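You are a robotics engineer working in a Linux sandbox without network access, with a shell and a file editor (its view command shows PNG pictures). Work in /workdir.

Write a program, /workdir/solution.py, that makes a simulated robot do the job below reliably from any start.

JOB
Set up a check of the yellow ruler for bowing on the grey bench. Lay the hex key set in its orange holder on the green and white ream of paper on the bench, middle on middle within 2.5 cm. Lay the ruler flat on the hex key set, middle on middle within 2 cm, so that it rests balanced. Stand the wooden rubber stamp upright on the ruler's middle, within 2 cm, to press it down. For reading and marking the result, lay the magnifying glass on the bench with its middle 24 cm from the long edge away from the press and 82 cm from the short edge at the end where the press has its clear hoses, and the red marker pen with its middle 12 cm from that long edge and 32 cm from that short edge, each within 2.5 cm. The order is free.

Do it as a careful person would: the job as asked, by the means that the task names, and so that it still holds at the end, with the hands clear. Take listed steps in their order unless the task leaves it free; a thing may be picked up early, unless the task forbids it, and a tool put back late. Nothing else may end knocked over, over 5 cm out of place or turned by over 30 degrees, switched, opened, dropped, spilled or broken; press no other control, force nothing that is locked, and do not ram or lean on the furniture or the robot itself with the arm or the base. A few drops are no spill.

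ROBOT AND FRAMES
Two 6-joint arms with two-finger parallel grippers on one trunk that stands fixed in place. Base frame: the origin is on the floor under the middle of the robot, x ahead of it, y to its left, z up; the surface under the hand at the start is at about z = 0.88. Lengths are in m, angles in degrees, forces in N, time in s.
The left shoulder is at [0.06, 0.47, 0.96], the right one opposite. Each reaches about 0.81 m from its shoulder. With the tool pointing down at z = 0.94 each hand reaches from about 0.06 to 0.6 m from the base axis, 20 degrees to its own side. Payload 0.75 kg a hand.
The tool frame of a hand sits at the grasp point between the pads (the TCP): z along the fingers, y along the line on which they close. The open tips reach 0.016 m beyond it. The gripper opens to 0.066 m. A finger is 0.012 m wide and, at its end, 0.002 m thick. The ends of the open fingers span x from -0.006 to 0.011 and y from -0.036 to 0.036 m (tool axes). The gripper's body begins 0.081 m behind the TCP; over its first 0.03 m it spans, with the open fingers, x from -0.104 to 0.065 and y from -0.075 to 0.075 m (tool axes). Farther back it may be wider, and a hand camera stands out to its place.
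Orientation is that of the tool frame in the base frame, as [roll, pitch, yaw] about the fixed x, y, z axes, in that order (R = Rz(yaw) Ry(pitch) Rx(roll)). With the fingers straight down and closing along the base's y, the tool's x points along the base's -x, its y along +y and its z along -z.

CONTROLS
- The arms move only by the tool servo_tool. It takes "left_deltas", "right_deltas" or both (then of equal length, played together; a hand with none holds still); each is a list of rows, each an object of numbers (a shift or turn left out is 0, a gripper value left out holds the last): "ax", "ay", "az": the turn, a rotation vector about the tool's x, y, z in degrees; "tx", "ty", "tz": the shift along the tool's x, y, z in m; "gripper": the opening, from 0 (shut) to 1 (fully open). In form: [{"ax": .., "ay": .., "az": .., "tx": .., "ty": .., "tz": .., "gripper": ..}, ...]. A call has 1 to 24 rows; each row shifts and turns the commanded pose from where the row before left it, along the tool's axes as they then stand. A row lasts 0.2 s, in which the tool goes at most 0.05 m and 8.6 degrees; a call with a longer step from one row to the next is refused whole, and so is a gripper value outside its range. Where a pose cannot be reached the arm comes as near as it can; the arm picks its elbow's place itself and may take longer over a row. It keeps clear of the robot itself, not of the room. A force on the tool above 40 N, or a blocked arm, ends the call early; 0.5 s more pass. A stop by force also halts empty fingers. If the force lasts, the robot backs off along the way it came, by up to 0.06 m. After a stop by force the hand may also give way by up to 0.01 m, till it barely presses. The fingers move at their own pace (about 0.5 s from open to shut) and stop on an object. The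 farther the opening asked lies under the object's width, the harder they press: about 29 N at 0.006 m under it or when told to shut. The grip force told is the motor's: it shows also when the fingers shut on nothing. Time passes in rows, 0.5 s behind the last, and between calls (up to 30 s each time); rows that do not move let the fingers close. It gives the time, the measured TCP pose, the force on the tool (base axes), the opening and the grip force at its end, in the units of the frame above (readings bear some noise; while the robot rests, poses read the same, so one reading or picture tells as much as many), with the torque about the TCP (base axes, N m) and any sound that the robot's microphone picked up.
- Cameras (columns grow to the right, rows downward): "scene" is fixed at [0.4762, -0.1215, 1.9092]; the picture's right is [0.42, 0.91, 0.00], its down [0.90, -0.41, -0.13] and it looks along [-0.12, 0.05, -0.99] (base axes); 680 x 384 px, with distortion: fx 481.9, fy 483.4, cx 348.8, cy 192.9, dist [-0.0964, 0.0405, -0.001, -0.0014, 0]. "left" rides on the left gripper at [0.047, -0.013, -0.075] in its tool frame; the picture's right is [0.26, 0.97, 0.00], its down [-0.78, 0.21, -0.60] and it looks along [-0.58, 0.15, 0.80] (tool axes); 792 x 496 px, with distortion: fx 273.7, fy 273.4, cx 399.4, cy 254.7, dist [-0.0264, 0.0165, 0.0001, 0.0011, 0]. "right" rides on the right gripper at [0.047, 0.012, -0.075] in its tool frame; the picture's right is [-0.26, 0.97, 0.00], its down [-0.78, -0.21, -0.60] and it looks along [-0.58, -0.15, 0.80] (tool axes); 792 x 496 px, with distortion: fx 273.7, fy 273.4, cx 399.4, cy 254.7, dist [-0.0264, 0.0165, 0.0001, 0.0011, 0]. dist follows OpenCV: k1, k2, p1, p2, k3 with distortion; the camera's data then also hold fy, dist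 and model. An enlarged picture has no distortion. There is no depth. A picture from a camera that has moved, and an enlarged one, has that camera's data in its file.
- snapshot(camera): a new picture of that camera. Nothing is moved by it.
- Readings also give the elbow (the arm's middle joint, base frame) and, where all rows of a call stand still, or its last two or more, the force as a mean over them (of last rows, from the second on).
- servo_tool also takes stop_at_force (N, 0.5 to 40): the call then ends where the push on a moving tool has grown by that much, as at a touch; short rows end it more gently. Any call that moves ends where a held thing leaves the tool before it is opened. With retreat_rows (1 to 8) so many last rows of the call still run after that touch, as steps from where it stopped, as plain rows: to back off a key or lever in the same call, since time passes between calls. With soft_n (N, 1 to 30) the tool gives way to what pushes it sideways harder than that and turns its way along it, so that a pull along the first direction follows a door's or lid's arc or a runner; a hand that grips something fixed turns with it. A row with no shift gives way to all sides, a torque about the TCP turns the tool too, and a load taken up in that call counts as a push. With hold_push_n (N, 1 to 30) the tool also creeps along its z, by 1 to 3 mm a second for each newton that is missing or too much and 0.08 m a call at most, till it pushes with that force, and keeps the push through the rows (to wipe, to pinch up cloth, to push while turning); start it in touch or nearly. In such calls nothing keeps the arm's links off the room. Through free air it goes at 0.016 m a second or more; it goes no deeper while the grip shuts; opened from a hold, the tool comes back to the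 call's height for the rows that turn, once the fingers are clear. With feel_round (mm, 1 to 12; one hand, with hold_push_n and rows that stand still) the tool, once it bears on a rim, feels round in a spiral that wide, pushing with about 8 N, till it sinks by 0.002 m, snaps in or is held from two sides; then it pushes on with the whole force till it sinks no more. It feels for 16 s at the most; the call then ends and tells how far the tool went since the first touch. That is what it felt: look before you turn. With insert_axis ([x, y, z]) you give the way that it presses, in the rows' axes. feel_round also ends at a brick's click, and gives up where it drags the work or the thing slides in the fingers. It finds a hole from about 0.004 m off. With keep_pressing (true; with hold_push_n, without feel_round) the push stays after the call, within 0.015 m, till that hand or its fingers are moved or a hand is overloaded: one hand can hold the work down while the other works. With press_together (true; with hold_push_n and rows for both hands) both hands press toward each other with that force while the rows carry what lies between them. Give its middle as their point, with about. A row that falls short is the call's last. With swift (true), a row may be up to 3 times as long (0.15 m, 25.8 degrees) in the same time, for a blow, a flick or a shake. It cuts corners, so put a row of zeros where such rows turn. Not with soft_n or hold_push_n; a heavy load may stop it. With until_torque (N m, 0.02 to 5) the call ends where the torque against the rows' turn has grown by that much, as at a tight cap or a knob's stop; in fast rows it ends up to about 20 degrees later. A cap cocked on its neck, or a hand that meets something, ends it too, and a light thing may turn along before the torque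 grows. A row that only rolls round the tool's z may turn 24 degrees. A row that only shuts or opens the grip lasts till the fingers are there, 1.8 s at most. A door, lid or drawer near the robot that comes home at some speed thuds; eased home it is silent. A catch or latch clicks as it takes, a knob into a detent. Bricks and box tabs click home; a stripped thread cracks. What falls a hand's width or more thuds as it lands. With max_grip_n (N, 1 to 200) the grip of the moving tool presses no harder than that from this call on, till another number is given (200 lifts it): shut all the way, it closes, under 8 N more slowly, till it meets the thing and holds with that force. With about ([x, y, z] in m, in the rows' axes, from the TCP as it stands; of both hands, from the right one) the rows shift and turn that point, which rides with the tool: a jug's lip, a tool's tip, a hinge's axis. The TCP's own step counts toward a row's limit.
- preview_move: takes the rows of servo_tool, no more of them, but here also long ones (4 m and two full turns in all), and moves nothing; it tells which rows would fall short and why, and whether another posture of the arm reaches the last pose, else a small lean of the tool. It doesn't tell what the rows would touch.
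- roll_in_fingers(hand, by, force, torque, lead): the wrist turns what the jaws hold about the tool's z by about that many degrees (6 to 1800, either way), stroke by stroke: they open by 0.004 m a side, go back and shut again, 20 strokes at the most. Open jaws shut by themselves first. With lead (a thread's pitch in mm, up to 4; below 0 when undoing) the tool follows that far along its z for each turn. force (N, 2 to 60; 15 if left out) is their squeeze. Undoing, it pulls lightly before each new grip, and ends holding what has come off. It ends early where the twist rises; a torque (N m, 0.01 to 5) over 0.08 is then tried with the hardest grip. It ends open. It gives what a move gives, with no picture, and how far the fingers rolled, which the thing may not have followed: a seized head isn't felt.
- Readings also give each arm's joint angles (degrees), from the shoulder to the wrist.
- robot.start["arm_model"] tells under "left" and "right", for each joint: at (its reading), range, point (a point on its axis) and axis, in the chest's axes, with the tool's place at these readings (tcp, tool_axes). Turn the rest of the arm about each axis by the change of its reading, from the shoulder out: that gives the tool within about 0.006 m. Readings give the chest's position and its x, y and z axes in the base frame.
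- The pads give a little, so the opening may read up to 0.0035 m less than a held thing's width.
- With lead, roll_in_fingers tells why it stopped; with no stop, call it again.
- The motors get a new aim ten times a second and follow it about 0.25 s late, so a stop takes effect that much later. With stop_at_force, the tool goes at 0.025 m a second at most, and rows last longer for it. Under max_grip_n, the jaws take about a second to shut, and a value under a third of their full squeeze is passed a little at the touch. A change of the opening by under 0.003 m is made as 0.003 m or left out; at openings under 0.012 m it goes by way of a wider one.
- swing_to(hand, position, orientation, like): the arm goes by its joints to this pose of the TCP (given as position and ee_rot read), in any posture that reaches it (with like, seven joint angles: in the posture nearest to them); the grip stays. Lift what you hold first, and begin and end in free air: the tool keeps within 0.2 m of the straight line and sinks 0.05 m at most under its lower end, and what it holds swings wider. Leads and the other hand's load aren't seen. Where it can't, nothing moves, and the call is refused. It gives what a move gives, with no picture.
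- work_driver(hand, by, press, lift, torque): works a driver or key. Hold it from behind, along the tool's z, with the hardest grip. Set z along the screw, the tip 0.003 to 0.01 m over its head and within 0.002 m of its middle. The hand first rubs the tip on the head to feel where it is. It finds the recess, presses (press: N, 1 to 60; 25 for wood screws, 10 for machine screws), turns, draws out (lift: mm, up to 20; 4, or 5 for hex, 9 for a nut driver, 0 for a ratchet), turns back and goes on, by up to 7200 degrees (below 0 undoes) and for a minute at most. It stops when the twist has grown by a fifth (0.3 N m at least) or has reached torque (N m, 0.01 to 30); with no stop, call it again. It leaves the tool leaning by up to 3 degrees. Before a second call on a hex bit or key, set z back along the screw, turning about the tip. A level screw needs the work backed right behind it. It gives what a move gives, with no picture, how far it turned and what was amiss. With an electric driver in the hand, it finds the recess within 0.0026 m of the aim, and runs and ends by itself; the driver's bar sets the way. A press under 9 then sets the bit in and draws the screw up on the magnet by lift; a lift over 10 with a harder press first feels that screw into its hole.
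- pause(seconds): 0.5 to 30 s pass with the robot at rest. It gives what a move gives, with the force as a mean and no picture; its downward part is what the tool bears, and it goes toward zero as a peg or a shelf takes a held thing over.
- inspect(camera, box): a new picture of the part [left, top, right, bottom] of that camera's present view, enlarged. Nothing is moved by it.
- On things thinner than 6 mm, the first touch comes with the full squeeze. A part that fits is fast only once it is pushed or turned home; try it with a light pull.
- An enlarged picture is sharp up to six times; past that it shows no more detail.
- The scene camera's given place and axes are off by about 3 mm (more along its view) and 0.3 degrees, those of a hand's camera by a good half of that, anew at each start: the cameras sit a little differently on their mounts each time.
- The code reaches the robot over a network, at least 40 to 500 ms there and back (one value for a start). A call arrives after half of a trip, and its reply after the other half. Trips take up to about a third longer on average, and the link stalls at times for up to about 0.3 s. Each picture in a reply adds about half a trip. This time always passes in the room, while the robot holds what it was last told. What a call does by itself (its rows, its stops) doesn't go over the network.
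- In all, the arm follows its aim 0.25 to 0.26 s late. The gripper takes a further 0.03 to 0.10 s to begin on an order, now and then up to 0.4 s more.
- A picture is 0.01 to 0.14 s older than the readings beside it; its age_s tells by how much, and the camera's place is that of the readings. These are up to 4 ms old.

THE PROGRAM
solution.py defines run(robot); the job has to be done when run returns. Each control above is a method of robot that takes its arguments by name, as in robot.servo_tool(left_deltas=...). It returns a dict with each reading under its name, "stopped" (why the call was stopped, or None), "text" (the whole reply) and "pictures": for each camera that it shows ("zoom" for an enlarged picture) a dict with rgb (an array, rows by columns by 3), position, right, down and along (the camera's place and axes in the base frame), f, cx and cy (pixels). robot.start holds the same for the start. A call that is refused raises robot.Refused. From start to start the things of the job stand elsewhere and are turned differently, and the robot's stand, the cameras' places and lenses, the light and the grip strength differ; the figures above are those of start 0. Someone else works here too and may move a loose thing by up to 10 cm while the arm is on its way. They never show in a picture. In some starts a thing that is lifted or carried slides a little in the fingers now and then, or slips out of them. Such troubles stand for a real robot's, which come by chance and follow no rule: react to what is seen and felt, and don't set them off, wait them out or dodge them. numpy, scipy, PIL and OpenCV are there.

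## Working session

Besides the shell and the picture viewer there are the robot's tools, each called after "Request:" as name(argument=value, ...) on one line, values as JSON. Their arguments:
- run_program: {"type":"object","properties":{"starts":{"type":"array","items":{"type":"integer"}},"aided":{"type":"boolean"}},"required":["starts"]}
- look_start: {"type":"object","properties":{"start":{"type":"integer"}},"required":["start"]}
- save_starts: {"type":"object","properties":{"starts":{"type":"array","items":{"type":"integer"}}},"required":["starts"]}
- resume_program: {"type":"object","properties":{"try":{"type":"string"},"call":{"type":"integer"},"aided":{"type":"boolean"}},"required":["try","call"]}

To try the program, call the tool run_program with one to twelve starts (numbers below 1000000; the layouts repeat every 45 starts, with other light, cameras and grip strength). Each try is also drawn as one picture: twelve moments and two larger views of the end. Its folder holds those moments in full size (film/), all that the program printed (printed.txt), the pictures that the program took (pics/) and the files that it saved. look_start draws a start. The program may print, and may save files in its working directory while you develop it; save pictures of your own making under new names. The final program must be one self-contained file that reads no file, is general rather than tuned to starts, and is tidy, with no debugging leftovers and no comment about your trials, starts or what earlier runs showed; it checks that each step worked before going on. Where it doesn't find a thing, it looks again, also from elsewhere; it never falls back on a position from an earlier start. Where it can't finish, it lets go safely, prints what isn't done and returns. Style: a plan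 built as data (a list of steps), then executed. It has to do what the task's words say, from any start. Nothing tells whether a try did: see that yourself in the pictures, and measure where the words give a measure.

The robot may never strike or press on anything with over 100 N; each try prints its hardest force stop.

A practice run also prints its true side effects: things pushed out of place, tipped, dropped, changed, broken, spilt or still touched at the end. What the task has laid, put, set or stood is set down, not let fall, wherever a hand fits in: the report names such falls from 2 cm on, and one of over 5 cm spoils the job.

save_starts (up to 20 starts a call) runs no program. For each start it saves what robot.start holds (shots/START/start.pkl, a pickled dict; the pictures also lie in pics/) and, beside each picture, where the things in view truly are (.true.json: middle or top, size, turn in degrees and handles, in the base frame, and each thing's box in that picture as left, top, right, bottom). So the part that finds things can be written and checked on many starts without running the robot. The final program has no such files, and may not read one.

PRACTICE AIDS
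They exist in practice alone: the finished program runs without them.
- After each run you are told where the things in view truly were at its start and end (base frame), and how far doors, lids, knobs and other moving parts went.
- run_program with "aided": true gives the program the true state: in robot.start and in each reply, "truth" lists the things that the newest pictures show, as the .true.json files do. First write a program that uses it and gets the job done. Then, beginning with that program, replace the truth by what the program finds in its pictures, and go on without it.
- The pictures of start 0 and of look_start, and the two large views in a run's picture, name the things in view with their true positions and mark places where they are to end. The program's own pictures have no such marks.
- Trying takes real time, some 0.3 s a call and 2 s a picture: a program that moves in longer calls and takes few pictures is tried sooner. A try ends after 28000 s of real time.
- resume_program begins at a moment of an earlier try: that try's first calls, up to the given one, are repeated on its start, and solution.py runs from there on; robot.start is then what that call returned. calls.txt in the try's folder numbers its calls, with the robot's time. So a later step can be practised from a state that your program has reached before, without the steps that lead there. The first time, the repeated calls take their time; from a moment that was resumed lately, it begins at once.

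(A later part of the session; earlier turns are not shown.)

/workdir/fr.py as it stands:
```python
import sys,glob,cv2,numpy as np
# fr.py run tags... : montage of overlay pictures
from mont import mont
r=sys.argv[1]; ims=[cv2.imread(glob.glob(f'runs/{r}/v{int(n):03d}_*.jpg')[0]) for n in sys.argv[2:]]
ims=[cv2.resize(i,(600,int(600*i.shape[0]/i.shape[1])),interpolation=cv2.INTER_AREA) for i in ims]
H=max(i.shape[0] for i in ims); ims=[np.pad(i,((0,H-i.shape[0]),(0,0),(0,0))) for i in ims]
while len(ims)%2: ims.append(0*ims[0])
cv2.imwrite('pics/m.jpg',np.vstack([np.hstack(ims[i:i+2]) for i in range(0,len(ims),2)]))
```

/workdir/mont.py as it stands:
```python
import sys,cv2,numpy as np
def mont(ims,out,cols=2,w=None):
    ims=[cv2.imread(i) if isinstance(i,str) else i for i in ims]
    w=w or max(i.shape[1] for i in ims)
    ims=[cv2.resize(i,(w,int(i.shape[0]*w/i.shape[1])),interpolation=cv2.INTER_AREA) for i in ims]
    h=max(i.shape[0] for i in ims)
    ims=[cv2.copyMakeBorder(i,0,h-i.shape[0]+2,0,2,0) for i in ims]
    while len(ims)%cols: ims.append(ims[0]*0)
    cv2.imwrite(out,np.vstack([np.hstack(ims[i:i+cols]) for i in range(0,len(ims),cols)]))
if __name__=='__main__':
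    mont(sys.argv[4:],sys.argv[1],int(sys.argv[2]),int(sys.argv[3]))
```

```bash
cd /workdir && sed -n 1,300p src/g_job.py
```

```text
# ------------------------------------------------------------------------------------- the job

# A step lays a thing on another thing, or at distances from the bench's long and short edge.  It counts as
# done within the first distance (a good part of what is allowed), and may aim off by the second for room or reach.
Step = namedtuple("Step", "name onto within leeway")
PLAN = [
    Step(HEX, REAM, 0.019, 0.012),
    Step(MARKER, (0.12, 0.32), 0.021, 0.018),
    Step(RULER, HEX, 0.011, 0.0),
    Step(STAMP, RULER, 0.011, 0.0),
    Step(GLASS, (0.24, 0.82), 0.021, 0.018),
]
EASY, HARD, DETOUR = 5.0, 12.0, 4.0
MOST_TRIES, MOST_DEAD_ENDS, MOST_REAM_SHIFT = 32, 3, 0.03
OVER_LOOSE_THINGS = BENCH_Z + SHAPES[STAMP].size[2] - 0.005
YAWS = DEG * np.arange(0, 360, 10)
Load = namedtuple("Load", "arm name grasp")


def crossing_costs(ruler_yaws, hex_yaws):
    """The ruler lies safest across both rails of the key holder."""
    angle = np.abs(wrapped(ruler_yaws - hex_yaws, np.pi))
    return np.where(angle > 28 * DEG, excess(65 * DEG - angle, 22 * DEG), np.inf)


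class Job:
    def __init__(self, robot):
        self.scene = Scene(robot)
        self.arms = [Arm(robot, "left"), Arm(robot, "right")]
        self.load, self.alarms, self.failures, self.fallen = None, [], [], set()
        self.ream_shift, self.dead_ends, self.cleared = 0.0, 0, None

    # ---- seeing

    def lying_things(self):
        return [name for name in SHAPES if not (self.load and name == self.load.name)]

    def in_doubt(self):
        return [name for name in self.lying_things() if name not in self.scene.things or name in self.scene.unsure]

    def survey(self):
        """Brings the scene up to date, with the hand cameras too where the scene camera doesn't suffice.
        A washed-out picture serves only for first guesses and as a last resort."""
        scene = self.scene
        scene.look(self.blockers(self.load.arm) if self.load else [])
        overview = scene.view
        if not overview.is_washed_out():
            scene.update(self.lying_things())
            scene.measure_bench()
            scene.find_cards()
        elif not scene.things:
            scene.update(self.lying_things())
            scene.unsure = set(scene.things)
        for arm in self.arms if not self.load else ():
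            for lookout in arm.lookouts:
                if self.in_doubt() or scene.edges is None:
                    self.search_from(arm, lookout)
            self.park(arm)
        if overview.is_washed_out():
            scene.view, scene.camera = overview, "scene"
            scene.update(self.in_doubt())
        if scene.edges is None:
            raise Trouble("the bench's edges are not to be seen")
        if self.in_doubt():
            print("Not to be seen: " + ", ".join(self.in_doubt()) + ".")
        elif not scene.clutter and not self.load:
            scene.find_clutter(overview)

    def search_from(self, arm, lookout):
        scene = self.scene
        self.travel(arm, lookout)
        scene.take_view(self.look(arm), arm.hand)
        if arm.calibrated:
            scene.measure_bench()
        scene.update([name for name in self.in_doubt()
                      if name not in scene.things or scene.is_in_view(name, scene.things[name])])

    def look(self, arm):
        """Matches the hand camera to the scene, where it shows enough of it, and learns the arm's errors
        from that.  Returns the view."""
        scene, view = self.scene, arm.picture()
        if self.load:
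            view.blockers.append(self.held())
        view.balance(scene.on_bench, scene.others())
        if not scene.things:
            return view
        effects = arm.expect(arm.joints, view.eye)
        spread, start, blockers = effects @ arm.spread @ effects.T, view.pose, view.blockers
        doubt = np.sqrt(np.trace(spread[:3, :3])) / (view.eye[2] - BENCH_Z) + np.sqrt(np.trace(spread[3:, 3:]))
        information, share = fit_camera(view, [*scene.things.values(), *scene.cards], spread,
                                        int(np.clip(2 * doubt * view.focal[0], 20, 60)))
        if share > (0.4 if arm.calibrated else 0.65):
            arm.learn(effects, twist_between(start, view.pose), information)
        else:
            view.pose, view.blockers = start, blockers
        return view

    def calibrate(self, arm):
        for lookout in arm.lookouts:
            if not arm.calibrated:
                self.travel(arm, lookout)
                self.look(arm)
        if not arm.calibrated:
            raise Trouble(f"the {arm.hand} camera doesn't show the things where they were")

    def look_at(self, arm, name):
        """Looks from the hand, and brings that thing's pose up to date.  Returns the view."""
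        view, scene = self.look(arm), self.scene
        if name and agreement(view, scene.things[name], scene.others(name)) is not None:
            thing = Thing(SHAPES[name], scene.things[name].pose)
            spread = resting_spread(0.004, 0.05) if thing.is_level() else LOOSE_SPREAD
            if fit_thing(view, thing, scene.others(name), spread, 14) > 0.4:
                scene.things[name] = thing
            else:
                self.raise_alarm(name)
        return view

    def check_scene(self, arm):
        self.scene.look(self.blockers(arm))
        for name in self.scene.things:
            if self.scene.has_moved(name):
                self.raise_alarm(name)

    def raise_alarm(self, name):
        """The thing seems to have moved.  That is let pass only if it was found at this very place again."""
        pose = self.scene.things[name].pose
        if not any(key == name and apart(pose, earlier) < 0.006 for key, earlier in self.alarms):
            self.alarms.append((name, pose))
            self.scene.unsure.add(name)
            raise Trouble(f"the {name} is not where it was")

    def blockers(self, arm):
        return [arm.bulk(), self.held()] if self.load else [arm.bulk()]

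    def held(self):
        return Thing(SHAPES[self.load.name], self.load.arm.pose @ inverse(self.load.grasp))

    def look_at_load(self, view):
        """Finds how the thing sits in the fingers now."""
        arm, name, grasp = self.load
        thing = view.blockers.pop()
        axes = np.kron(np.eye(2), arm.pose[:3, :3])
        spread = axes @ np.diag([0.008, 0.002, 0.006, 0.01, 0.08, 0.02]) ** 2 @ axes.T
        best = 0.5
        for slide, swing in ((0, 0), (0.006, 0), (0.012, 0), (0, 15), (0, -15), (0, 30), (0, -30)):
            hand = shifted(arm.pose @ pose_of(0 * UP, turn_about(1, swing * DEG)), -slide * UP)
            slid = Thing(thing.shape, hand @ inverse(grasp))
            share = fit_thing(view, slid, [], spread, 30) if best < 0.9 else 0
            if share > best:
                best, self.load = share + 0.1, Load(arm, name, inverse(slid.pose) @ arm.pose)

    # ---- choosing

    def goal(self, step):
        """The place for the thing's middle, and the level of what it rests on there."""
        if step.onto in SHAPES:
            base = self.scene.things[step.onto]
            return base.pose[:2, 3], base.top()
        return self.scene.bench_place(*step.onto), BENCH_Z

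    def is_done(self, step):
        things = self.scene.things
        if step.name not in things or step.name in self.fallen or not self.is_ready(step):
            return False
        (place, level), thing = self.goal(step), things[step.name]
        return (np.linalg.norm(thing.pose[:2, 3] - place) < step.within and abs(thing.bottom() - level) < 0.0025
                and thing.pose[2, 2] > 0.99)

    def is_ready(self, step):
        if self.scene.edges is None or (step.onto in SHAPES and step.onto not in self.scene.things):
            return False
        return all(self.is_done(earlier) for earlier in PLAN if earlier.name == step.onto)

    def penalties(self, arm, name, grasps):
        """Grasps like one that has failed cost more."""
        return sum(2 * np.exp(-(((grasps - failed.grasp) * (2, 2, 2, 30)) ** 2).sum((1, 2)))
                   for failed in self.failures if failed.arm is arm and failed.name == name)

    def takings(self, name, obstacles):
        """Each arm with its grasps and what they cost.  Closing fingertips should not scrape over a light thing."""
        if self.load and self.load.name == name:
            return [(self.load.arm, self.load.grasp[None], np.zeros(1))]
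        start = self.scene.things[name].pose
        grasps, costs = grasps_of(name, start)
        tips = apply(shifted(start @ grasps, -0.007 * UP), finger_points(GRIPS[name].width + 0.01))
        costs += HARD * (room(tips, [thing for thing in obstacles if thing.shape is not SHAPES[REAM]]) < 0.002)
        return [(arm, grasps, costs + hold_costs(arm, name, grasps, start[None], obstacles)[:, 0]
                 + self.penalties(arm, name, grasps)) for arm in self.arms]

    def ends(self, step, obstacles):
        """Poses that would fulfil the step, with their costs."""
        (x, y), level = self.goal(step)
        square = heading(self.scene.things[REAM].pose)
        rings = [(0, 0)] + [(radius, square + angle) for radius in np.arange(0.006, step.leeway + 1e-6, 0.006)
                            for angle in np.arange(0, 2 * np.pi - 1e-6, np.pi / (4 if radius < 0.01 else 6))]
        ring, yaw = grid(np.arange(len(rings)), square + YAWS).T
        radius, angle = np.array(rings)[ring.astype(int)].T
        poses = SHAPES[step.name].lying_at(x + radius * np.cos(angle), y + radius * np.sin(angle), yaw, level)
        costs = (radius / 0.008) ** 2 + lying_costs(step.name, poses, obstacles)
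        if step.name == HEX:
            costs += (crossing_costs(YAWS, yaw[:, None]) + self.ruler_costs(x, y, level)).min(1)
        elif step.name == RULER:
            costs += crossing_costs(yaw, heading(self.scene.things[HEX].pose))
        elif step.name == STAMP:
            costs += 0.6 * np.sin(yaw - heading(self.scene.things[RULER].pose)) ** 2
        return poses, costs

    def ruler_costs(self, x, y, level):
        """How much harder than at the best it will be to lay the ruler on the hex key set there, for each yaw."""
        if RULER not in self.scene.things:
            return 0 * YAWS
        _, width, height = SHAPES[HEX].size
        stand = Thing(Shape((0, 0, 0), [turned(2, [(0, width / 2), (height, width / 2)], None)]), pose_of((x, y, level)))
        poses, obstacles = SHAPES[RULER].lying_at(x + 0 * YAWS, y, YAWS, level + height), [self.scene.things[REAM], stand]
        grasps, costs = grasps_of(RULER)
        direct, relayed = (best_move(RULER, takings, poses, 0 * YAWS, obstacles)[1] for takings in (
            self.takings(RULER, obstacles), [(arm, grasps, costs + DETOUR) for arm in self.arms]))
        costs = np.minimum(np.minimum(direct, relayed), 50)
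        return costs - costs.min()

    def spare_places(self, name, rest, obstacles):
        """Free poses in that rest on the bench and on the ream, with their costs."""
        x, y, yaw = grid(np.arange(0.28, 0.62, 0.04), np.arange(-0.5, 0.51, 0.05), YAWS[::2]).T
        ream, places = self.scene.things[REAM], np.c_[x, y, 0 * x]
        on_ream = (np.abs(apply(inverse(ream.pose), places)[:, :2]) < ream.shape.size[:2] / 2 - 0.045).all(1)
        on_ream &= name not in (MARKER, GLASS)
        poses = SHAPES[name].lying_at(x, y, yaw, np.where(on_ream, ream.top(), BENCH_Z), rest)
        poses = poses[self.scene.from_edges(apply(poses, SHAPES[name].corners)).min((1, 2)) > 0.01]
        costs = lying_costs(name, poses, obstacles)
        return poses[np.isfinite(costs)], costs[np.isfinite(costs)]

    def direct_move(self, step, obstacles):
        return best_move(step.name, self.takings(step.name, obstacles), *self.ends(step, obstacles), obstacles)[0]

    def move_aside(self, name, obstacles, onward):
        """The best move to a spare place; onward gives the later cost of each.  A toppled thing may stay so."""
        shape, moves, takings = SHAPES[name], [], self.takings(name, obstacles)
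        rest = shape.rest_near(self.held().pose if self.load else self.scene.things[name].pose)
        on_edge = is_sideways(takings[0][1]).any()
        for rest in [HOLDER_ON_EDGE] if on_edge else [rest] if rest is shape.rests[0] else [shape.rests[0], rest]:
            places, costs = self.spare_places(name, rest, obstacles)
            if not len(places):
                continue
            costs += DETOUR + onward(places @ pose_of(0 * UP, rest.T) if on_edge else places)
            for arm, grasps, taking in takings:
                stretch = excess(np.linalg.norm(places[:, :3, 3] - arm.shoulder, axis=1) - 0.52, 0.07)
                likely = np.argsort(costs + stretch)[:400]
                moves.append(best_move(name, [(arm, grasps, taking)], places[likely], costs[likely], obstacles)[0])
        return cheapest(moves)

    def relay_move(self, step, obstacles):
        """A move to where the other hand, or another grasp, can take the thing on."""
        ends = self.ends(step, obstacles)
        return self.move_aside(step.name, obstacles,
                               lambda places: onward_costs(self.arms, step.name, places, obstacles, *ends))

    def clearing_move(self, name):
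        """A move that only takes the thing, or the topmost one on it, away from the others."""
        scene = self.scene
        if name in scene.things:
            name = max([name, *scene.lying_on(name)], key=lambda key: scene.things[key].pose[2, 3])
        things = [thing for key, thing in scene.things.items() if key != REAM]
        goals = np.array([self.goal(step)[0] for step in PLAN if self.is_ready(step)])

        def crowding(places):
            gaps = np.linalg.norm(places[:, None, :2, 3] - goals, axis=-1).min(1)
            return excess(0.2 - gaps, 0.04) + sum(excess(0.15 - apart(places, thing.pose), 0.04) for thing in things)

        return self.move_aside(name, scene.others(name), crowding)

    def best_slide(self, name, presses, ends, end_costs, obstacles):
        poses, moves = np.array([self.scene.things[name].pose, *ends]), []
        for arm in self.arms:
            costs = hold_costs(arm, name, presses, poses, obstacles, shut=True)
            costs = (costs[:, :1] + costs[:, 1:]) / 2 + end_costs + np.reshape(self.penalties(arm, name, presses), (-1, 1))
            row, column = np.unravel_index(costs.argmin(), costs.shape)
            moves.append(Move(costs.min(), arm, name, presses[row], ends[column], slides=True))
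        return cheapest(moves)

    def dragging_move(self, step, obstacles):
        """A drag by the thing's top to where the fingers fit round it."""
        scene, name, thing = self.scene, step.name, self.scene.things[step.name]
        if any(costs.min(initial=np.inf) < EASY for _, _, costs in self.takings(name, obstacles)):
            return NO_MOVE
        turn, length = grid(DEG * np.arange(0, 360, 45), (0.03, 0.055)).T
        shifts = turn_about(2, heading(thing.pose) + turn)[..., 0] * length[:, None]
        ends, level = shifted(thing.pose, shifts), scene.support_under(name, thing.pose[:3, 3])[0]
        skins = [apply(shifted(thing.pose, share * shifts), thing.shape.skin) for share in np.linspace(0, 1, 12)]
        gaps = np.array([room_beside(skin, level + 0 * turn, obstacles) for skin in skins])
        free = ((gaps.min(0) > np.minimum(gaps[0], 0.004) - 0.002) & (scene.from_edges(ends[:, :3, 3]).min(1) > 0.04)
                & [scene.support_under(name, place)[0] == level for place in ends[:, :3, 3]])
        after = np.array([thing.shape.levelled(end, level) for end in ends])
        costs = 2 * DETOUR + length / 0.03 + onward_costs(self.arms, name, after, obstacles)
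        return self.best_slide(name, presses_on(thing, name), ends, np.where(free, costs, np.inf), obstacles)

    def room_making_move(self, step):
        """A short push on the ream, if it leaves no room at the step's place on the bench."""
        ream = self.scene.things[REAM]
        place = apply(inverse(ream.pose), np.array([(*self.goal(step)[0], BENCH_Z)]))[0, :2]
```

```bash
cd /workdir && sed -n 300,580p src/g_job.py
```

```text
        place = apply(inverse(ream.pose), np.array([(*self.goal(step)[0], BENCH_Z)]))[0, :2]
        gaps = np.abs(place) - ream.shape.size[:2] / 2
        side = gaps.argmax()
        length = min(0.02 - gaps[side], MOST_REAM_SHIFT - self.ream_shift)
        if step.onto in SHAPES or gaps[side] > 0.01 or length < 0.008:
            return NO_MOVE
        inward = turn_about(2, side * np.pi / 2 + (place[side] > 0) * np.pi)
        along, turn, lean = grid((0, -0.03, 0.03), DEG * np.arange(-30, 31, 15), DEG * np.array([30, 40])).T
        spots = np.c_[0 * along - ream.shape.size[side] / 2 - 0.012, along, 0 * along + 0.008]
        presses = pose_of(0 * UP, inward) @ tips_at(spots, tool_turn(turn, lean))
        return self.best_slide(REAM, presses, [ream.pose @ pose_of(length * inward[:, 0])], 0, self.scene.others(REAM))

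    def next_move(self):
        """The first open step that is easy, else the least hard way on.  What was just cleared away waits its turn."""
        scene = self.scene
        if REAM not in scene.things:
            raise Trouble(f"nothing can be done without the {REAM}")
        steps = [step for step in PLAN if self.is_ready(step) and not self.is_done(step)
                 and (step.name == self.load.name if self.load else step.name in scene.things)]
        steps = [step for step in steps if step.name != self.cleared] or steps
        free = [step for step in steps if self.load or not scene.lying_on(step.name)]
        best = cheapest([self.room_making_move(step) for step in steps if not self.load])
        if best.cost < HARD:
            return best
        for step in free:
            best = cheapest([best, self.direct_move(step, scene.others(step.name))])
            if best.cost < EASY:
                return best
        best = cheapest([best] + [self.relay_move(step, scene.others(step.name)) for step in free])
        if best.cost > HARD and not self.load:
            best = cheapest([best] + [self.dragging_move(step, scene.others(step.name)) for step in free])
        if best is NO_MOVE:
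            best = cheapest([self.clearing_move(name) for name in self.in_the_way(steps)])
            self.cleared = best.name
        if best is NO_MOVE:
            self.fallen.clear()
            raise Trouble("no way was found to go on")
        return best

    def in_the_way(self, steps):
        """Things without which there would be a way on with one of the steps."""
        scene = self.scene
        if self.load:
            return [self.load.name]

        def helps(name, step):
            obstacles = [thing for thing in scene.others(step.name) if thing is not scene.things[name]]
            return any(way(step, obstacles) is not NO_MOVE for way in (self.direct_move, self.relay_move, self.dragging_move))

        return [name for step in steps for name in scene.lying_on(step.name)] or [
            name for name in scene.things if name != REAM and any(name != step.name and helps(name, step) for step in steps)]

    # ---- moving

    def travel(self, arm, goal, floor=OVER_LOOSE_THINGS):
        points = finger_points(arm.width)
        if self.load:
            points = np.vstack([points, apply(inverse(self.load.grasp), SHAPES[self.load.name].skin)])
        arm.trim = np.zeros(6)
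        arm.follow(route(arm, goal, points, self.scene.others(), floor), 0.02 if self.load else 0.035)

    def park(self, arm):
        if apart(arm.chain(arm.joints)[0], arm.rest_pose) > 0.05:
            try:
                self.travel(arm, arm.rest_pose)
            except Trouble:
                arm.line_to(arm.pose @ pose_of(-0.1 * UP))
            arm.swing_to(arm.rest_pose)

    def hover(self, arm, tool):
        """Lines the hand up over that pose, at its present height if the arm reaches so far."""
        rises = np.linspace(arm.pose[2, 3] - tool[2, 3], 0, 20)
        reached = in_range(arm.joints_for(shifted(tool, rises[:, None] * UP)))
        arm.settle_at(shifted(tool, rises[reached.argmax()] * UP))

    def opening(self, name, tool):
        """Wide enough to be safe, with as much room outside the fingers as between them and the thing."""
        level = self.scene.things[name].bottom()
        gap = finger_room(tool[None], GRIPS[name].width, level, self.scene.others(name))[0] / 2
        return GRIPS[name].width + 2 * np.clip(gap, 0.0035, 0.011 if abs(tool[2, 1]) < 0.1 else 0.006)

    def is_holding(self, within=0.007):
        arm, name, grasp = self.load
        return abs(arm.width - (SHAPES[name].size[2] if is_sideways(grasp) else GRIPS[name].width) + 0.001) < within

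    def check_load(self, within=0.007):
        if not self.is_holding(within):
            raise Trouble(f"the {self.load.name} is not in the {self.load.arm.hand} hand as it should be")

    def tool_for(self, move, rise=0.0):
        return shifted(self.scene.things[move.name].pose @ move.grasp, rise * UP)

    def approach(self, move, opening, rise):
        """Brings the hand to that height over its grasp, checking on the way that all is still where it was.
        From here on the move counts as failed till it has worked."""
        arm = move.arm
        self.calibrate(arm)
        arm.grip(opening)
        for floor in (OVER_LOOSE_THINGS, BENCH_Z):
            self.travel(arm, self.tool_for(move, rise + 0.009), floor)
            self.check_scene(arm)
            self.look_at(arm, move.name)
        self.hover(arm, self.tool_for(move))
        self.failures.append(move)
        arm.sink_to(self.tool_for(move, rise))
        self.look_at(arm, move.name)
        self.hover(arm, self.tool_for(move))

    def feel_down(self, arm, tool, beyond):
        arm.sink_to(shifted(tool, 0.008 * UP))
        self.hover(arm, tool)
        return arm.lower_till_touch(tool, beyond)

    def check_faces(self, move):
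        """Looks at the toppled key holder from its free side, to learn which way it has to be rolled."""
        holder, ream = self.scene.things[HEX], self.scene.things[REAM]
        side = holder.pose[:3, 2] * np.sign((holder.pose - ream.pose)[:3, 3] @ holder.pose[:3, 2])
        self.calibrate(move.arm)
        self.travel(move.arm, shifted(self.tool_for(move, 0.06), 0.07 * side))
        if faces_the_other_way(self.look_at(move.arm, HEX), self.scene.things[HEX]):
            self.scene.things[HEX] = Thing(holder.shape, twisted(holder.pose, np.r_[0, 0, 0, np.pi * UP]))
            raise Trouble(f"the {HEX} lies the other way round")

    def take(self, move):
        """The fingertips go down till they touch if they are meant to come close to the support, or if the thing
        is thin; where nothing is under a thin thing, that takes them a little past it."""
        arm, name, grasp = move.arm, move.name, move.grasp
        if is_sideways(grasp):
            self.check_faces(move)
        self.approach(move, self.opening(name, self.tool_for(move)), overlap(name) + 0.006)
        tool, thing = self.tool_for(move), self.scene.things[name]
        tips = apply(tool, finger_points(arm.width))
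        gap = (tips[:, 2] - ground(tips, self.scene.others(name))).min()
        if gap > 0.003 and overlap(name) > 0.005:
            arm.sink_to(shifted(tool, 0.001 * UP))
            arm.settle_at(tool, 0.002)
        else:
            self.feel_down(arm, tool, 0.009 if gap < 0.003 else 0.006)
            arm.ease_off(0.001 * (overlap(name) > 0.005))
            if gap > 0.003:
                grasp = inverse(thing.pose) @ arm.pose
        arm.grip(0)
        self.load = Load(arm, name, grasp)
        self.check_load(0.0045)
        self.failures.pop()
        del self.scene.things[name]

    def slide(self, move):
        """Drags a light thing by its top, or pushes the ream by its side."""
        arm, name, scene = move.arm, move.name, self.scene
        shift = (move.end - scene.things[name].pose)[:3, 3]
        self.approach(move, 0, 0.025 if name == REAM else 0.012)
        start, lead = self.tool_for(move), (name == REAM) * 0.008 * shift / np.linalg.norm(shift)
        if name == REAM:
            arm.sink_to(start)
            self.ream_shift, scene.cards = self.ream_shift + np.linalg.norm(shift), []
        elif self.feel_down(arm, start, 0.012):
            start = shifted(arm.pose, -(0.01 if name == HEX else 0.004) * UP)
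        else:
            raise Trouble(f"the {name} is not under the fingertips")
        scene.things[name] = Thing(SHAPES[name], move.end)
        scene.unsure.add(name)
        arm.push(start, shift + lead)
        arm.ease_off()
        arm.line_to(shifted(arm.pose, 0.02 * UP - lead))

    def lay(self, move):
        """Sets the load down till it touches, and takes the pressure off so that the opening fingers drag nothing."""
        arm, name, things = move.arm, move.name, self.scene.things
        level = Thing(SHAPES[name], move.end).bottom()
        base = next((key for key, thing in things.items() if abs(thing.top() - level) < 0.001), None)
        relative = inverse(things[base].pose) @ move.end if base else None

        def tool(rise=0.0):
            """Where the hand is to be when the thing or the fingertips touch down, or so far above that."""
            pose = (things[base].pose @ relative if base else move.end) @ self.load.grasp
            return shifted(pose, (rise + max(0, level - apply(pose, finger_points(arm.width))[:, 2].min())) * UP)

        self.travel(arm, tool(0.02), BENCH_Z)
        self.check_scene(arm)
        for rise in (0.014, 0.008):
            self.check_load()
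            self.look_at_load(self.look_at(arm, base))
            self.hover(arm, tool())
            arm.sink_to(tool(rise))
        self.hover(arm, tool())
        if not arm.lower_till_touch(tool(), 0.014):
            raise Trouble(f"the {name} doesn't touch down")
        arm.ease_off(0.0015 if name == RULER else 0.0005)
        self.check_load()
        self.fallen.discard(name)
        self.let_go(level)

    def let_go(self, level=None):
        """Opens the hand, notes the thing as lying below it (on that level, if known), and draws the fingers out
        along their pads."""
        (arm, name, _), held = self.load, self.held()
        level = level or self.scene.support_under(name, held.pose[:3, 3])[0]
        self.scene.things[name] = Thing(held.shape, held.shape.levelled(held.pose, level))
        self.scene.unsure.add(name)
        self.load, arm.trim = None, np.zeros(6)
        arm.grip(min(self.opening(name, arm.pose), GRIPS[name].width + 0.012))
        out = UP - arm.pose[2, 1] * arm.pose[:3, 1]
        arm.line_to(shifted(arm.pose, (overlap(name) + 0.01) * out / np.linalg.norm(out)), 0.008)

    def recover(self):
        """After trouble, a hand that has lost its load opens, and one that has it leaves the scene camera's way.
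        What has fallen has to be set down anew, wherever it has landed."""
        if not self.load:
            return
        arm, name, _ = self.load
        if name in self.scene.things:
            self.let_go()
        elif not self.is_holding():
            self.fallen.add(name)
            self.let_go()
        else:
            aside = (arm.pose[:3, 3] + (0.4, arm.shoulder[1], arm.pose[2, 3])) / 2
            self.travel(arm, pose_of(aside, arm.pose[:3, :3]), BENCH_Z)

    def make_move(self):
        """Looks at the bench and makes the next move.  Returns whether all was found done instead."""
        self.recover()
        for arm in self.arms:
            if not (self.load and self.load.arm is arm):
                self.park(arm)
        self.dead_ends += 1
        self.survey()
        if all(self.is_done(step) for step in PLAN):
            return True
        move, self.dead_ends = self.next_move(), 0
        print(f"The {move.arm.hand} hand {'slides' if move.slides else 'carries'} the {move.name}.")
        if move.slides:
            self.slide(move)
        else:
            if not self.load:
                self.take(move)
            self.lay(move)
            self.cleared = self.cleared if self.cleared == move.name else None
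        return False

    def put_away(self):
        move = self.clearing_move(self.load.name)
        if move is not NO_MOVE:
            self.lay(move)

    def put_down_here(self):
        arm = self.load.arm
        arm.lower_till_touch(shifted(arm.pose, (BENCH_Z - self.held().bottom()) * UP), 0.01)
        self.let_go()

    def attempt(self, action, *arguments):
        try:
            return action(*arguments)
        except (Trouble, self.scene.robot.Refused, ValueError, QhullError) as trouble:
            print(f"Trouble: {trouble}.")

    def run(self):
        for arm in self.arms:
            self.attempt(arm.swing_to, arm.rest_pose)
        if any(self.attempt(self.make_move) for _ in range(MOST_TRIES) if self.dead_ends < MOST_DEAD_ENDS):
            print("All is done.")
            return
        for action in (self.recover, self.put_away, self.put_down_here):
            if self.load:
                self.attempt(action)
        for arm in self.arms:
            self.attempt(self.park, arm)
        self.attempt(self.survey)
        print("Not done: " + (", ".join(step.name for step in PLAN if not self.is_done(step)) or "nothing") + ".")


def run(robot):
    Job(robot).run()
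```

```bash
cd /workdir && sed -n '110,200p' runs/045_start288/dev.txt | cut -c1-200 | grep -v ' line ' ; grep -n "STOP" runs/045_start288/dev.txt | cut -c1-900; python3 fr.py 045_start288 17 18 23 24; ls runs/045_start288 | head -30; cat runs/045_start288/calls.txt | sed -n '78,90p' | cut -c1-300
```

```text
[117 t158] >>> Trouble: the left arm stopped in row 2 (left hand): the force on the tool passed its limit at 46 N (the readings are from after the stop); the commanded pose is now the measured one.
[120 t170]   travelled left off [ 0.5 -0.6 -0.6 -0.1 -0.1  0.1] q [-76. -31. 109.  -4. 101.  -6.]
[128 t171] survey v25  rea:0.520,0.053,0.880,177 rul:0.374,-0.091,0.880,0 rub:0.323,-0.199,0.880,-0 mag:0.325,-0.448,0.880,0 mar:0.303,0.363,0.880,-0 hex:0.520,0.054,0.932,-44
[128 t171]    miss {'hex': 1, 'mar': 169, 'rul': 206, 'mag': 194}
[128 t171] MOVE marker pen left cost 1.0 lean 23 up 1 roll 0 s 0 to [332.3 196.3 889.2] yaw -3
[128 t171] >>> The left hand carries the marker pen.
[129 t181]     grip 40.0 -> 40.3 f 0.0 moved [-0.1 -0.6  1.4 -0.1 -0.1 -0.1]
[130 t186]   travelled left off [-0.4 -0.5 64.7 -0.  -0.1 -0.1] q [-30. -29. 134.  10.  54. -35.]
[131 t186]     check v26 {'rea': 1.0, 'rul': 0.91, 'rub': 1.0, 'mag': 1.0, 'mar': 0.92, 'hex': 0.82}
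[132 t186]   look v27 reach 25 share 0.95 moved [-0.6 -0.1  0.6  0.1  0.1 -0. ] sd [1.5 1.1 2.  0.4 0.2 0.1] grey [111. 120. 120.]
[132 t186]     shares {'mar': 0.85} target moved [-0.3 -0.   0.1]
[133 t188]   travelled left off [-1.1  1.1 -0.9 -0.   0.2  0. ] q [-29. -23. 143.  13.  40. -40.]
[134 t188]     check v28 {'rea': 1.0, 'rul': 0.91, 'rub': 1.0, 'mag': 1.0, 'mar': 0.94, 'hex': 0.82}
[135 t188]   look v29 reach 30 share 0.93 moved [-1.1  0.3  0.4  0.   0.1  0. ] sd [1.8 0.7 1.4 0.4 0.2 0.1] grey [122. 132. 133.]
[135 t188]     shares {'mar': 0.92} target moved [ 0. -0.  0.]
[137 t191]     settled in 2 [ 0.6 -0.1  0.8 -0.2 -0.1  0. ] trim [-1.  -0.9 -1.5  1.8  0.2 -0.4]
[140 t194]   look v30 reach 22 share 0.91 moved [-0.6 -0.1  0.2 -0.  -0.  -0. ] sd [1.6 0.6 1.2 0.4 0.2 0.1] grey [144. 155. 155.]
[140 t194]     shares {'mar': 0.88} target moved [ 0.  0. -0.]
[141 t195]     settled in 1 [ 0.2  0.   0.7  0.1 -0.2 -0. ] trim [-1.  -0.9 -1.5  1.8  0.2 -0.4]
[144 t198]     settled in 1 [-0.2 -0.3  0.  -0.  -0.1 -0.1] trim [-1.  -0.9 -1.5  1.8  0.2 -0.4]
[149 t204] STOP/SOUND servo_tool stopped in row 2 (left hand): the force on the tool passed its limit at 46 N (the readings are from after the stop); the commanded pose is now the measured one t: 203.
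[149 t204]     touch z [9.  7.4 7.  6.8 6.5] xy [ 0.7 -0.9]
[149 t204] >>> Trouble: the left arm stopped in row 2 (left hand): the force on the tool passed its limit at 46 N (the readings are from after the stop); the commanded pose is now the measured one.
[151 t211]   travelled left off [ 1.1 -1.4 -0.8 -0.2 -0.3  0.3] q [-76. -31. 109.  -4. 101.  -6.]
[159 t212] survey v31  rea:0.520,0.053,0.880,177 rul:0.374,-0.091,0.880,0 rub:0.323,-0.199,0.880,-0 mag:0.325,-0.448,0.880,0 mar:0.303,0.363,0.880,-0 hex:0.520,0.054,0.932,-44
[159 t212]    miss {'hex': 1, 'mar': 169, 'rul': 206, 'mag': 194}
[159 t212] MOVE marker pen left cost 1.2 lean -22 up 1 roll 0 s 4 to [332.3 196.3 889.2] yaw -113
[159 t212] >>> The left hand carries the marker pen.
[160 t222]     grip 40.0 -> 40.3 f 0.1 moved [ 0.2 -0.6  1.1 -0.  -0.2 -0.1]
[161 t226]   travelled left off [-0.3 -0.6 64.8  0.1 -0.  -0.1] q [-16.  -1. 108. -10.  93. -15.]
[162 t226]     check v32 {'rea': 1.0, 'rul': 0.91, 'rub': 1.0, 'mag': 1.0, 'mar': 0.94, 'hex': 0.69}
[163 t226]   look v33 reach 22 share 0.98 moved [ 2.5 -0.3 -0.1  0.1  0.2 -0. ] sd [1.3 1.6 1.2 0.5 0.3 0.2] grey [117. 126. 126.]
[163 t226]     shares {'mar': 0.97} target moved [-0.1  0.1  0.2]
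[164 t229]   travelled left off [-0.4 -0.1  0.6  0.1  0.2 -0.4] q [-16.   3. 116. -10.  81. -13.]
[165 t229]     check v34 {'rea': 1.0, 'rul': 0.91, 'rub': 1.0, 'mag': 1.0, 'hex': 0.75}
[166 t229]   look v35 reach 22 share 0.95 moved [ 0.7 -0.2  0.5  0.  -0.  -0. ] sd [1.1 1.1 1.  0.5 0.4 0.2] grey [119. 129. 129.]
[166 t229]     shares {'mar': 0.95} target moved [-0.  0.  0.]
[167 t231]     settled in 1 [-0.4  0.9  0.2 -0.   0.1  0.1] trim [0. 0. 0. 0. 0. 0.]
[170 t233]   look v36 reach 20 share 0.96 moved [-0.  -0.2  0.1  0.  -0.  -0. ] sd [1.  1.  0.9 0.5 0.4 0.2] grey [127. 137. 137.]
[170 t233]     shares {'mar': 0.96} target moved [-0.  0.  0.]
[171 t235]     settled in 1 [-0.9  0.  -0.3  0.   0.3 -0.1] trim [0. 0. 0. 0. 0. 0.]
[174 t238]     settled in 1 [-0.3  0.1 -0.   0.1  0.1 -0. ] trim [0. 0. 0. 0. 0. 0.]
[179 t243]     touch z [7.7 5.7 5.6 5.5 5.5 5.4] xy [-0.1  0.2]
[181 t246]     grip 0.0 -> 15.6 f 32.6 moved [ 0.3  0.2  0.1 -0.  -0.1 -0.1]
[182 t250]   travelled left off [ 0.3  2.1 18.7  0.  -0.1  0. ] q [-53.  16.  97.  16.  78.  55.]
[183 t250]     check v37 {'rea': 1.0, 'rul': 0.9, 'rub': 1.0, 'mag': 1.0, 'hex': 0.75}
[184 t250]   look v38 reach 30 share 0.62 moved [-1.  -1.3 -0.8 -0.   0.1 -0. ] sd [2.9 1.9 2.  0.5 0.5 0.4] grey [111. 120. 120.]
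[184 t250]     shares {} target moved 
[184 t250]     load v39 share 0.9562809801264425 change in tool axes [-1.9 -0.3  4.7 -0.  -0.   0.1] width 15.6
[185 t252]     settled in 1 [-0.2  0.9  0.4  0.1 -0.2 -0.2] trim [0. 0. 0. 0. 0. 0.]
[189 t256]   look v40 reach 27 share 0.45 moved [-0.  -0.  -0.1  0.   0.  -0. ] sd [2.9 2.  1.9 0.5 0.5 0.4] grey [108. 116. 117.]
[189 t256]     shares {} target moved 
[189 t256]     load v41 share 0.9641199484977436 change in tool axes [-0. -0. -0. -0. -0.  0.] width 15.6
[190 t257]     settled in 1 [-0.5  0.6 -0.6  0.1  0.1 -0.2] trim [0. 0. 0. 0. 0. 0.]
[192 t259]     settled in 1 [-0.2  0.9 -1.1  0.   0.  -0.2] trim [0. 0. 0. 0. 0. 0.]
[198 t266]     touch z [ 6.7  4.3  2.9  0.3 -0.2 -0.8 -0.8] xy [ 0.3 -0.3]
[200 t268]     grip 30.0 -> 29.4 f 0.1 moved [0.4 0.3 0.2 0.  0.1 0. ]
[203 t276]   travelled left off [-0.8  1.5 -0.2 -0.1 -0.3  0.2] q [-76. -32. 109.  -4. 101.  -6.]
[211 t277] survey v42  rea:0.520,0.053,0.880,177 rul:0.374,-0.091,0.880,0 rub:0.323,-0.199,0.880,-0 mag:0.325,-0.448,0.880,0 hex:0.520,0.054,0.932,-44 mar:0.335,0.196,0.880,-113
[211 t277]    miss {'hex': 1, 'mar': 3, 'rul': 206, 'mag': 194}
[211 t277] MOVE ruler right cost 2.2 lean 38 up 1 roll 0 s -33 to [519.9  54.  962. ] yaw 47
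[211 t277] >>> The right hand carries the ruler.
[212 t285]   travelled right off [-1.6 -0.7  1.   0.1 -0.2 -0.1] q [ 48.  20.  56.   4. 114.  25.]
[213 t285]     mount [ 1.4 -0.7  0.4]
[213 t285]   look v43 reach 60 share 0.94 moved [-1.4 -0.4  0.6 -2.7 -1.1  1.8] sd [0.8 0.7 0.5 0.1 0.1 0.1] grey [175. 180. 183.]
[214 t286]     grip 52.9 -> 53.0 f 0.1 moved [ 0.2  0.   0.2  0.1  0.2 -0. ]
[215 t291]   travelled right off [ 1.5  1.3 78.7 -0.1  0.   0.1] q [ 66.  13.  94. -36.  61.  84.]
[216 t291]     check v44 {'rea': 1.0, 'rul': 1.0, 'rub': 1.0, 'mag': 1.0, 'hex': 0.82, 'mar': 0.99}
[217 t291]   look v45 reach 49 share 0.98 moved [-1.6 -0.2 -0.7  0.1 -0.5  0.5] sd [0.3 0.9 0.5 0.2 0.1 0.2] grey [144. 148. 150.]
80:[87 t114] STOP/SOUND servo_tool stopped in row 2 (left hand): the force on the tool passed its limit at 42 N (the readings are from after the stop); the commanded pose is now the measured one t: 114.0 / left_position: [0.3111, 0.3614, 0.8971] / left_ee_rot: [-176.1, 0.8, -178.3] / left_force: [4.8, -2.0, 6.0] / left_torque: [0.19, 0.05, 0.05] / left_width: 0.0406 / left_grasp_force: 0.0 / left_joint angles: [21.0, -7.9, 0.0, 132.2, 4.1, 53.6, 20.2] / left_elbow: [0.0761, 0.464, 1.2648] / right_position: [
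108:[117 t158] STOP/SOUND servo_tool stopped in row 2 (left hand): the force on the tool passed its limit at 46 N (the readings are from after the stop); the commanded pose is now the measured one t: 157.7 / left_position: [0.3025, 0.3611, 0.8973] / left_ee_rot: [176.7, -0.1, 0.9] / left_force: [-3.3, 1.9, 2.4] / left_torque: [-0.23, -0.37, -0.01] / left_width: 0.04 / left_grasp_force: 0.1 / left_joint angles: [21.9, -8.8, 0.0, 133.1, 3.7, 54.4, -159.4] / left_elbow: [0.0719, 0.4651, 1.2661] / right_position: 
137:[149 t204] STOP/SOUND servo_tool stopped in row 2 (left hand): the force on the tool passed its limit at 46 N (the readings are from after the stop); the commanded pose is now the measured one t: 203.8 / left_position: [0.3106, 0.364, 0.8989] / left_ee_rot: [-176.6, 22.9, -177.9] / left_force: [-8.2, 4.1, 6.5] / left_torque: [-0.44, -0.09, -0.33] / left_width: 0.0398 / left_grasp_force: 0.1 / left_joint angles: [29.3, -19.1, 0.0, 146.0, -16.3, 32.6, 42.9] / left_elbow: [0.024, 0.49, 1.2631] / right_positio
b001.pkl
b013.pkl
b019.pkl
b025.pkl
b031.pkl
b042.pkl
b054.pkl
b065.pkl
b076.pkl
calls.txt
dev.txt
film
film.png
lag.pkl
pics
printed.txt
solution.py
v001_scene.jpg
v001_scene.pkl
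v002_hand.jpg
v002_hand.pkl
v003_check.jpg
v003_check.pkl
v004_hand.jpg
v004_hand.pkl
v005_check.jpg
v005_check.pkl
v006_hand.jpg
v006_hand.pkl
v007_hand.jpg
78 103.4 s snapshot
79 104.8 s servo_tool
80 105.8 s servo_tool
81 106.9 s servo_tool
82 108.0 s servo_tool
83 109.0 s servo_tool
84 110.3 s servo_tool
85 111.3 s servo_tool
86 112.4 s servo_tool
87 114.0 s servo_tool
88 119.5 s servo_tool
89 120.5 s servo_tool
90 121.5 s swing_to
```

View /workdir/pics/m.jpg

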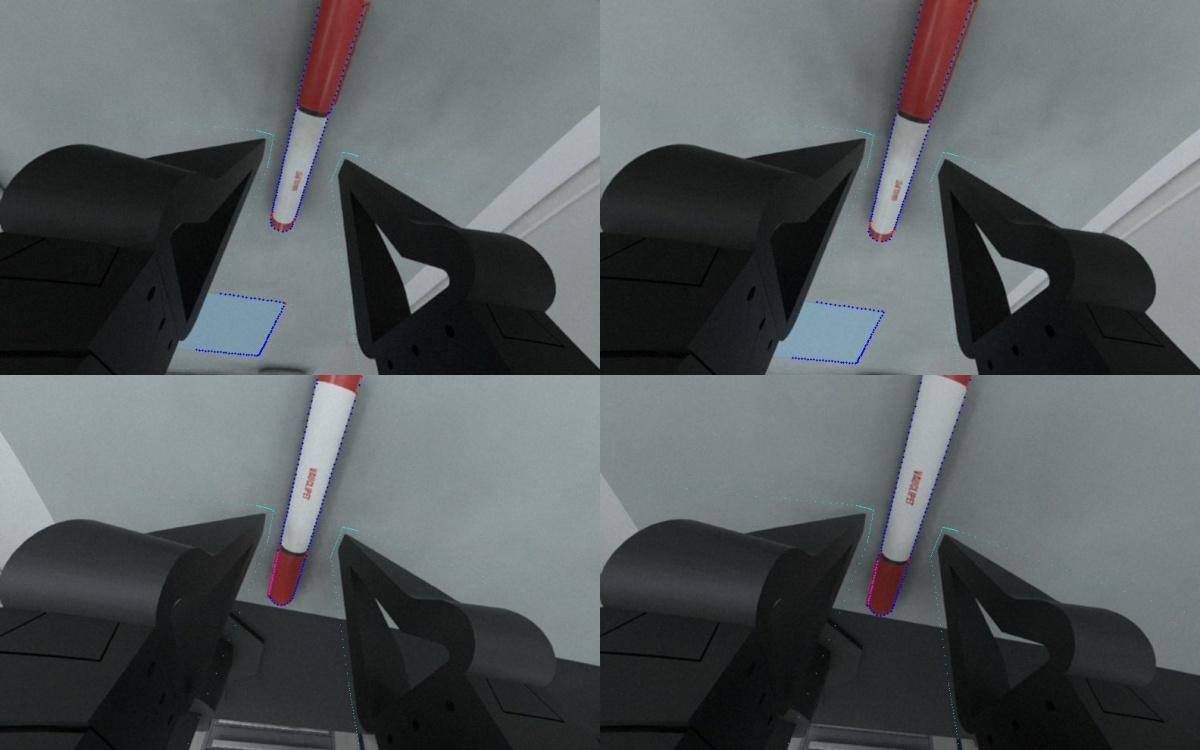

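```bash
cd /workdir && cat dev_hooks.py | head -150; cat t_stops.py
```

```text
# ---- DEV
import pickle,time,traceback
FORCE={}
NOEDGE=0
WASH=0
np.set_printoptions(precision=1,suppress=True,linewidth=170)
LAG=[]; LOG=open('dev.txt','w'); ST=dict(n=0,t=0,truth={},calls=0); U=np.r_[[1e3]*3,[1/DEG]*3]
def log(*a): print(f"[{ST['calls']} t{ST['t']:.0f}]",*a,file=LOG,flush=True)
_print=print
def print(*a,**k):
    if 'file' not in k: log('>>>',*a)
    if 'file' in k: _print(*a,**k)
    elif not str(a[0]).startswith('The ') and a[0] not in ST.setdefault('said',set()): ST['said'].add(a[0]); _print(a[0][:90])
class Spy:
    def __init__(s,r): s.r=r; s.start=r.start
    def __getattr__(s,n):
        if n=='Refused': return s.r.Refused
        def f(**k):
            o=getattr(s.r,n)(**k); ST['calls']+=1
            if WASH and n in ('snapshot','inspect') and k['camera']=='scene':
                for p in o['pictures'].values():
                    if 'gain' not in ST: ST['gain']=1 if np.median(p['rgb'])>250 else WASH/np.median(p['rgb'][p['rgb'].mean(-1)>100])
                    p['rgb']=np.clip(p['rgb']*ST['gain'],0,255).astype('u1')
            if 't' in o: ST['t']=o['t']; ST['last']=o
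            if n=='snapshot' and k['camera']=='scene' and ST.get('sum',0) is None: ST['sum']=int(o['pictures']['scene']['rgb'].astype(int).sum())
            for t in o.get('truth') or []: ST['truth'][t['name']]=t
            if o.get('stopped') or 'hear' in o.get('text','') or 'sound' in o.get('text',''): log('STOP/SOUND',n,o.get('stopped'),o['text'][:300].replace('\n',' / '))
            return o
        return f
def draw(view,things):
    im=view.image[:,:,::-1].astype('u1').copy()
    for b in view.blockers:
        for s in b.shape.solids:
            a,e,_=s.outline(apply(inverse(b.pose),view.eye[None])[0])
            for p,q in zip(apply(b.pose,a),apply(b.pose,e)):
                px,ok=view.project(p+np.linspace(0,1,20)[:,None]*(q-p))
                for u in px[ok]: cv2.circle(im,tuple(u.round().astype(int)),0,(255,255,0),-1)
    for t in things:
        pts,off,_=match_outline(view,t,[o for o in things if o is not t],6)
        for u,o in zip(view.project(pts)[0],off):
            cv2.circle(im,tuple(u.round().astype(int)),1,(0,0,255) if not np.isfinite(o) else (255,0,0) if abs(o)<2.5 else (255,0,255),-1)
    return im
def save(view,things,tag):
    ST['n']+=1
    pickle.dump(dict(png=cv2.imencode('.jpg',view.image.astype('u1'),[1,97])[1],focal=view.focal,centre=view.centre,lens=view.lens,pose=view.pose,grey=view.grey,
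        blockers=[([s.corners for s in b.shape.solids],b.pose) for b in view.blockers],things=[(k,t.pose) for t in things for k,sh in SHAPES.items() if sh is t.shape],
        edges=ST['job'].scene.edges),open(f"v{ST['n']:03d}_{tag}.pkl",'wb'))
    cv2.imwrite(f"v{ST['n']:03d}_{tag}.jpg",draw(view,things),[1,80]); return ST['n']
def wrap(cls,name):
    def deco(f):
        old=getattr(cls,name); setattr(cls,name,lambda self,*a,**k:f(old,self,*a,**k))
    return deco
_fc=fit_camera
def fit_camera(view,things,spread,reach):
    p=view.pose; info,share=_fc(view,things,spread,reach); n=save(view,things,'hand')
    post=np.linalg.inv(np.linalg.inv(spread)+info)
    log(f'  look v{n} reach {reach} share {share:.2f} moved',twist_between(p,view.pose)*U,'sd',np.sqrt(np.diag(post))*U,'grey',view.grey.round()); return info,share
@wrap(Job,'look_at')
def _(old,s,arm,name):
    b=s.scene.things.get(name); v=old(s,arm,name)
    log('    shares',{k[:3]:round(float(a),2) for k,t in s.scene.things.items() if (a:=agreement(v,t,s.scene.others(k))) is not None},'target moved',(twist_between(b.pose,s.scene.things[name].pose)*U)[[0,1,5]] if b else '')
    return v
@wrap(Job,'look_at_load')
def _(old,s,view):
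    g=s.load.grasp; old(s,view); t=Thing(SHAPES[s.load.name],s.load.arm.pose@inverse(s.load.grasp))
    n=save(view,[t],'load'); log(f'    load v{n} share',agreement(view,t,[]),'change in tool axes',twist_between(inverse(g),inverse(s.load.grasp))*U,'width %.1f'%(s.load.arm.width*1e3))
@wrap(Job,'survey')
def _(old,s):
    before=dict(things={k:t.pose for k,t in s.scene.things.items()},unsure=set(s.scene.unsure),clutter=[t.shape.corners for t in s.scene.clutter],load=s.load and s.load.name); ST['sum']=None
    try: old(s)
    finally:
        pickle.dump(dict(before,sum=ST['sum']),open(f"b{ST['n']+1:03d}.pkl",'wb'))
        n=save(s.scene.view,list(s.scene.things.values()),'scene'); o=''
        for k,t in s.scene.things.items():
            o+=f' {k[:3]}:{t.pose[0,3]:.3f},{t.pose[1,3]:.3f},{t.bottom():.3f},{heading(t.pose)/DEG:.0f}'+('' if t.pose[2,2]>.9997 else 'RP'+str(Rotation.from_matrix(t.pose[:3,:3]).as_euler('xyz',degrees=True)[:2].round()))
            if k in ST['truth']: o+=str((t.pose[:3,3]-ST['truth'][k]['centre'])*1e3)
        log(f'survey v{n}',o); log('   miss',{st.name[:3]:round(1e3*float(np.linalg.norm(s.scene.things[st.name].pose[:2,3]-s.goal(st)[0]))) for st in PLAN if st.name in s.scene.things and s.is_ready(st)})
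@wrap(Job,'next_move')
def _(old,s):
    m=old(s); z=m.grasp[:3,2]
    log(f"MOVE {m.name} {m.arm.hand} cost {m.cost:.1f} {'SLIDE ' if m.slides else ''}lean {np.arctan2(-m.grasp[2,0],-m.grasp[2,2])/DEG:.0f} up {m.end[2,2]:.0f} roll {np.arcsin(m.grasp[2,1])/DEG:.0f} s {m.grasp[0,3]*1e3:.0f} to",m.end[:3,3]*1e3,f"yaw {heading(m.end)/DEG:.0f}"); return m
@wrap(Arm,'settle_at')
def _(old,s,pose,*a):
    c=ST['calls']; old(s,pose,*a); log('    settled in',ST['calls']-c,twist_between(pose,s.pose)*U,'trim',s.trim/DEG*10)
@wrap(Arm,'line_to')
def _(old,s,pose,*a):
    d=twist_between(s.pose,pose)[:3]*1e3; old(s,pose,*a); log('      line',d,'off',twist_between(pose,s.pose)*U)
@wrap(Job,'travel')
def _(old,s,arm,goal,*a):
    old(s,arm,goal,*a); log('  travelled',arm.hand,'off',twist_between(goal,arm.pose)*U,'q',(arm.joints/DEG).round())
RNG=np.random.default_rng(); DROPS={}
@wrap(Arm,'follow')
def _(old,s,path,*a):
    ld=ST['job'].load
    if ld and a and a[0]==.02 and len(path)>6 and DROPS.get(ld.name,0)<FORCE.get(ld.name,0):
        DROPS[ld.name]=DROPS.get(ld.name,0)+1; k=int(RNG.integers(3,len(path))); old(s,path[:k],*a)
        log('FORCED DROP',ld.name,k,len(path),(s.pose@inverse(ld.grasp))[:3,3]*1e3); s.grip(s.width+.006); s.grip(0); raise Trouble('dropped on purpose')
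    b=s.joints
    try: old(s,path,*a)
    finally: LAG.append(dict(hand=s.hand,before=b,path=np.array(path),after=s.joints,cmd=s.solve(s.command),way=s.way,trim=s.trim,g=s.weight_torques(s.joints),touch='zs' in ST,call=ST['calls'],width=s.width))
    if 'zs' in ST: ST['zs'].append(s.pose[:3,3]*1e3)
@wrap(Arm,'lower_till_touch')
def _(old,s,pose,deep):
    ST['zs']=[s.pose[:3,3]*1e3]
    try: return old(s,pose,deep)
    finally:
        z=np.array(ST.pop('zs'))-pose[:3,3]*1e3; log('    touch z',z[:,2],'xy',z[-1,:2])
@wrap(Arm,'grip')
def _(old,s,o):
    p=s.pose; old(s,o); log(f'    grip {o*1e3:.1f} -> {s.width*1e3:.1f} f',ST['last'][s.hand+'_grasp_force'],'moved',twist_between(p,s.pose)*U)
@wrap(Job,'check_scene')
def _(old,s,arm):
    try: old(s,arm)
    finally:
        v=s.scene.view; n=save(v,list(s.scene.things.values()),'check')
        log(f'    check v{n}',{k[:3]:round(float(a),2) for k,t in s.scene.things.items() if (a:=agreement(v,t,s.scene.others(k))) is not None})
@wrap(Arm,'measure_mount')
def _(old,s,view):
    m=old(s,view); log('    mount',(m-view.pose)[:3,3]*1e3); return m
_fe=find_edge
def find_edge(view,things,outward,places,span,lighter):
    r=_fe(view,things,outward,places,span,lighter); cam=ST['job'].scene.camera; log('edge',cam,lighter,r and (round(r[0]/DEG,1),round(r[1],4)))
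    return None if cam=='scene' and NOEDGE>=2-lighter else r
@wrap(Job,'make_move')
def _(old,s):
    try: return old(s)
    except (ValueError,QhullError): log('>>> Trouble: EXCEPTION',traceback.format_exc()); raise
def run(robot):
    try: ST['job']=Job(Spy(robot)); ST['job'].run()
    except Exception: log(traceback.format_exc()); raise
    finally: pickle.dump(LAG,open('lag.pkl','wb')); log('RSS',__import__('resource').getrusage(0).ru_maxrss//1024)
from lib import *
import pickle,re,sys
np.set_printoptions(precision=0)
for f in sorted(glob.glob('runs/0*/dev.txt')):
    run=f.split('/')[1]
    if int(run[:3])<int(sys.argv[1]): continue
    cs=[int(m[1]) for l in open(f) if (m:=re.match(r'\[(\d+) .*STOP.*force on the tool',l))]
    if not cs: continue
    L=pickle.load(open(f'runs/{run}/lag.pkl','rb'))
    for l in L:
        if l['call'] in cs:
            K=Kinematics(1 if l['hand']=='left' else -1); p=K.chain(l['after'])[0]
            print(run,l['call'],l['hand'][0],'q',l['after']/DEG,'from',l['before'][1:3]/DEG,'to',l['path'][-1][1:3]/DEG,'n',len(l['path']),'minbend %.0f'%(l['path'][:,2].min()/DEG),'tcp',p[:3,3]*1e3,'w %.0f'%(l['width']*1e3),'touch' if l['touch'] else '')
```

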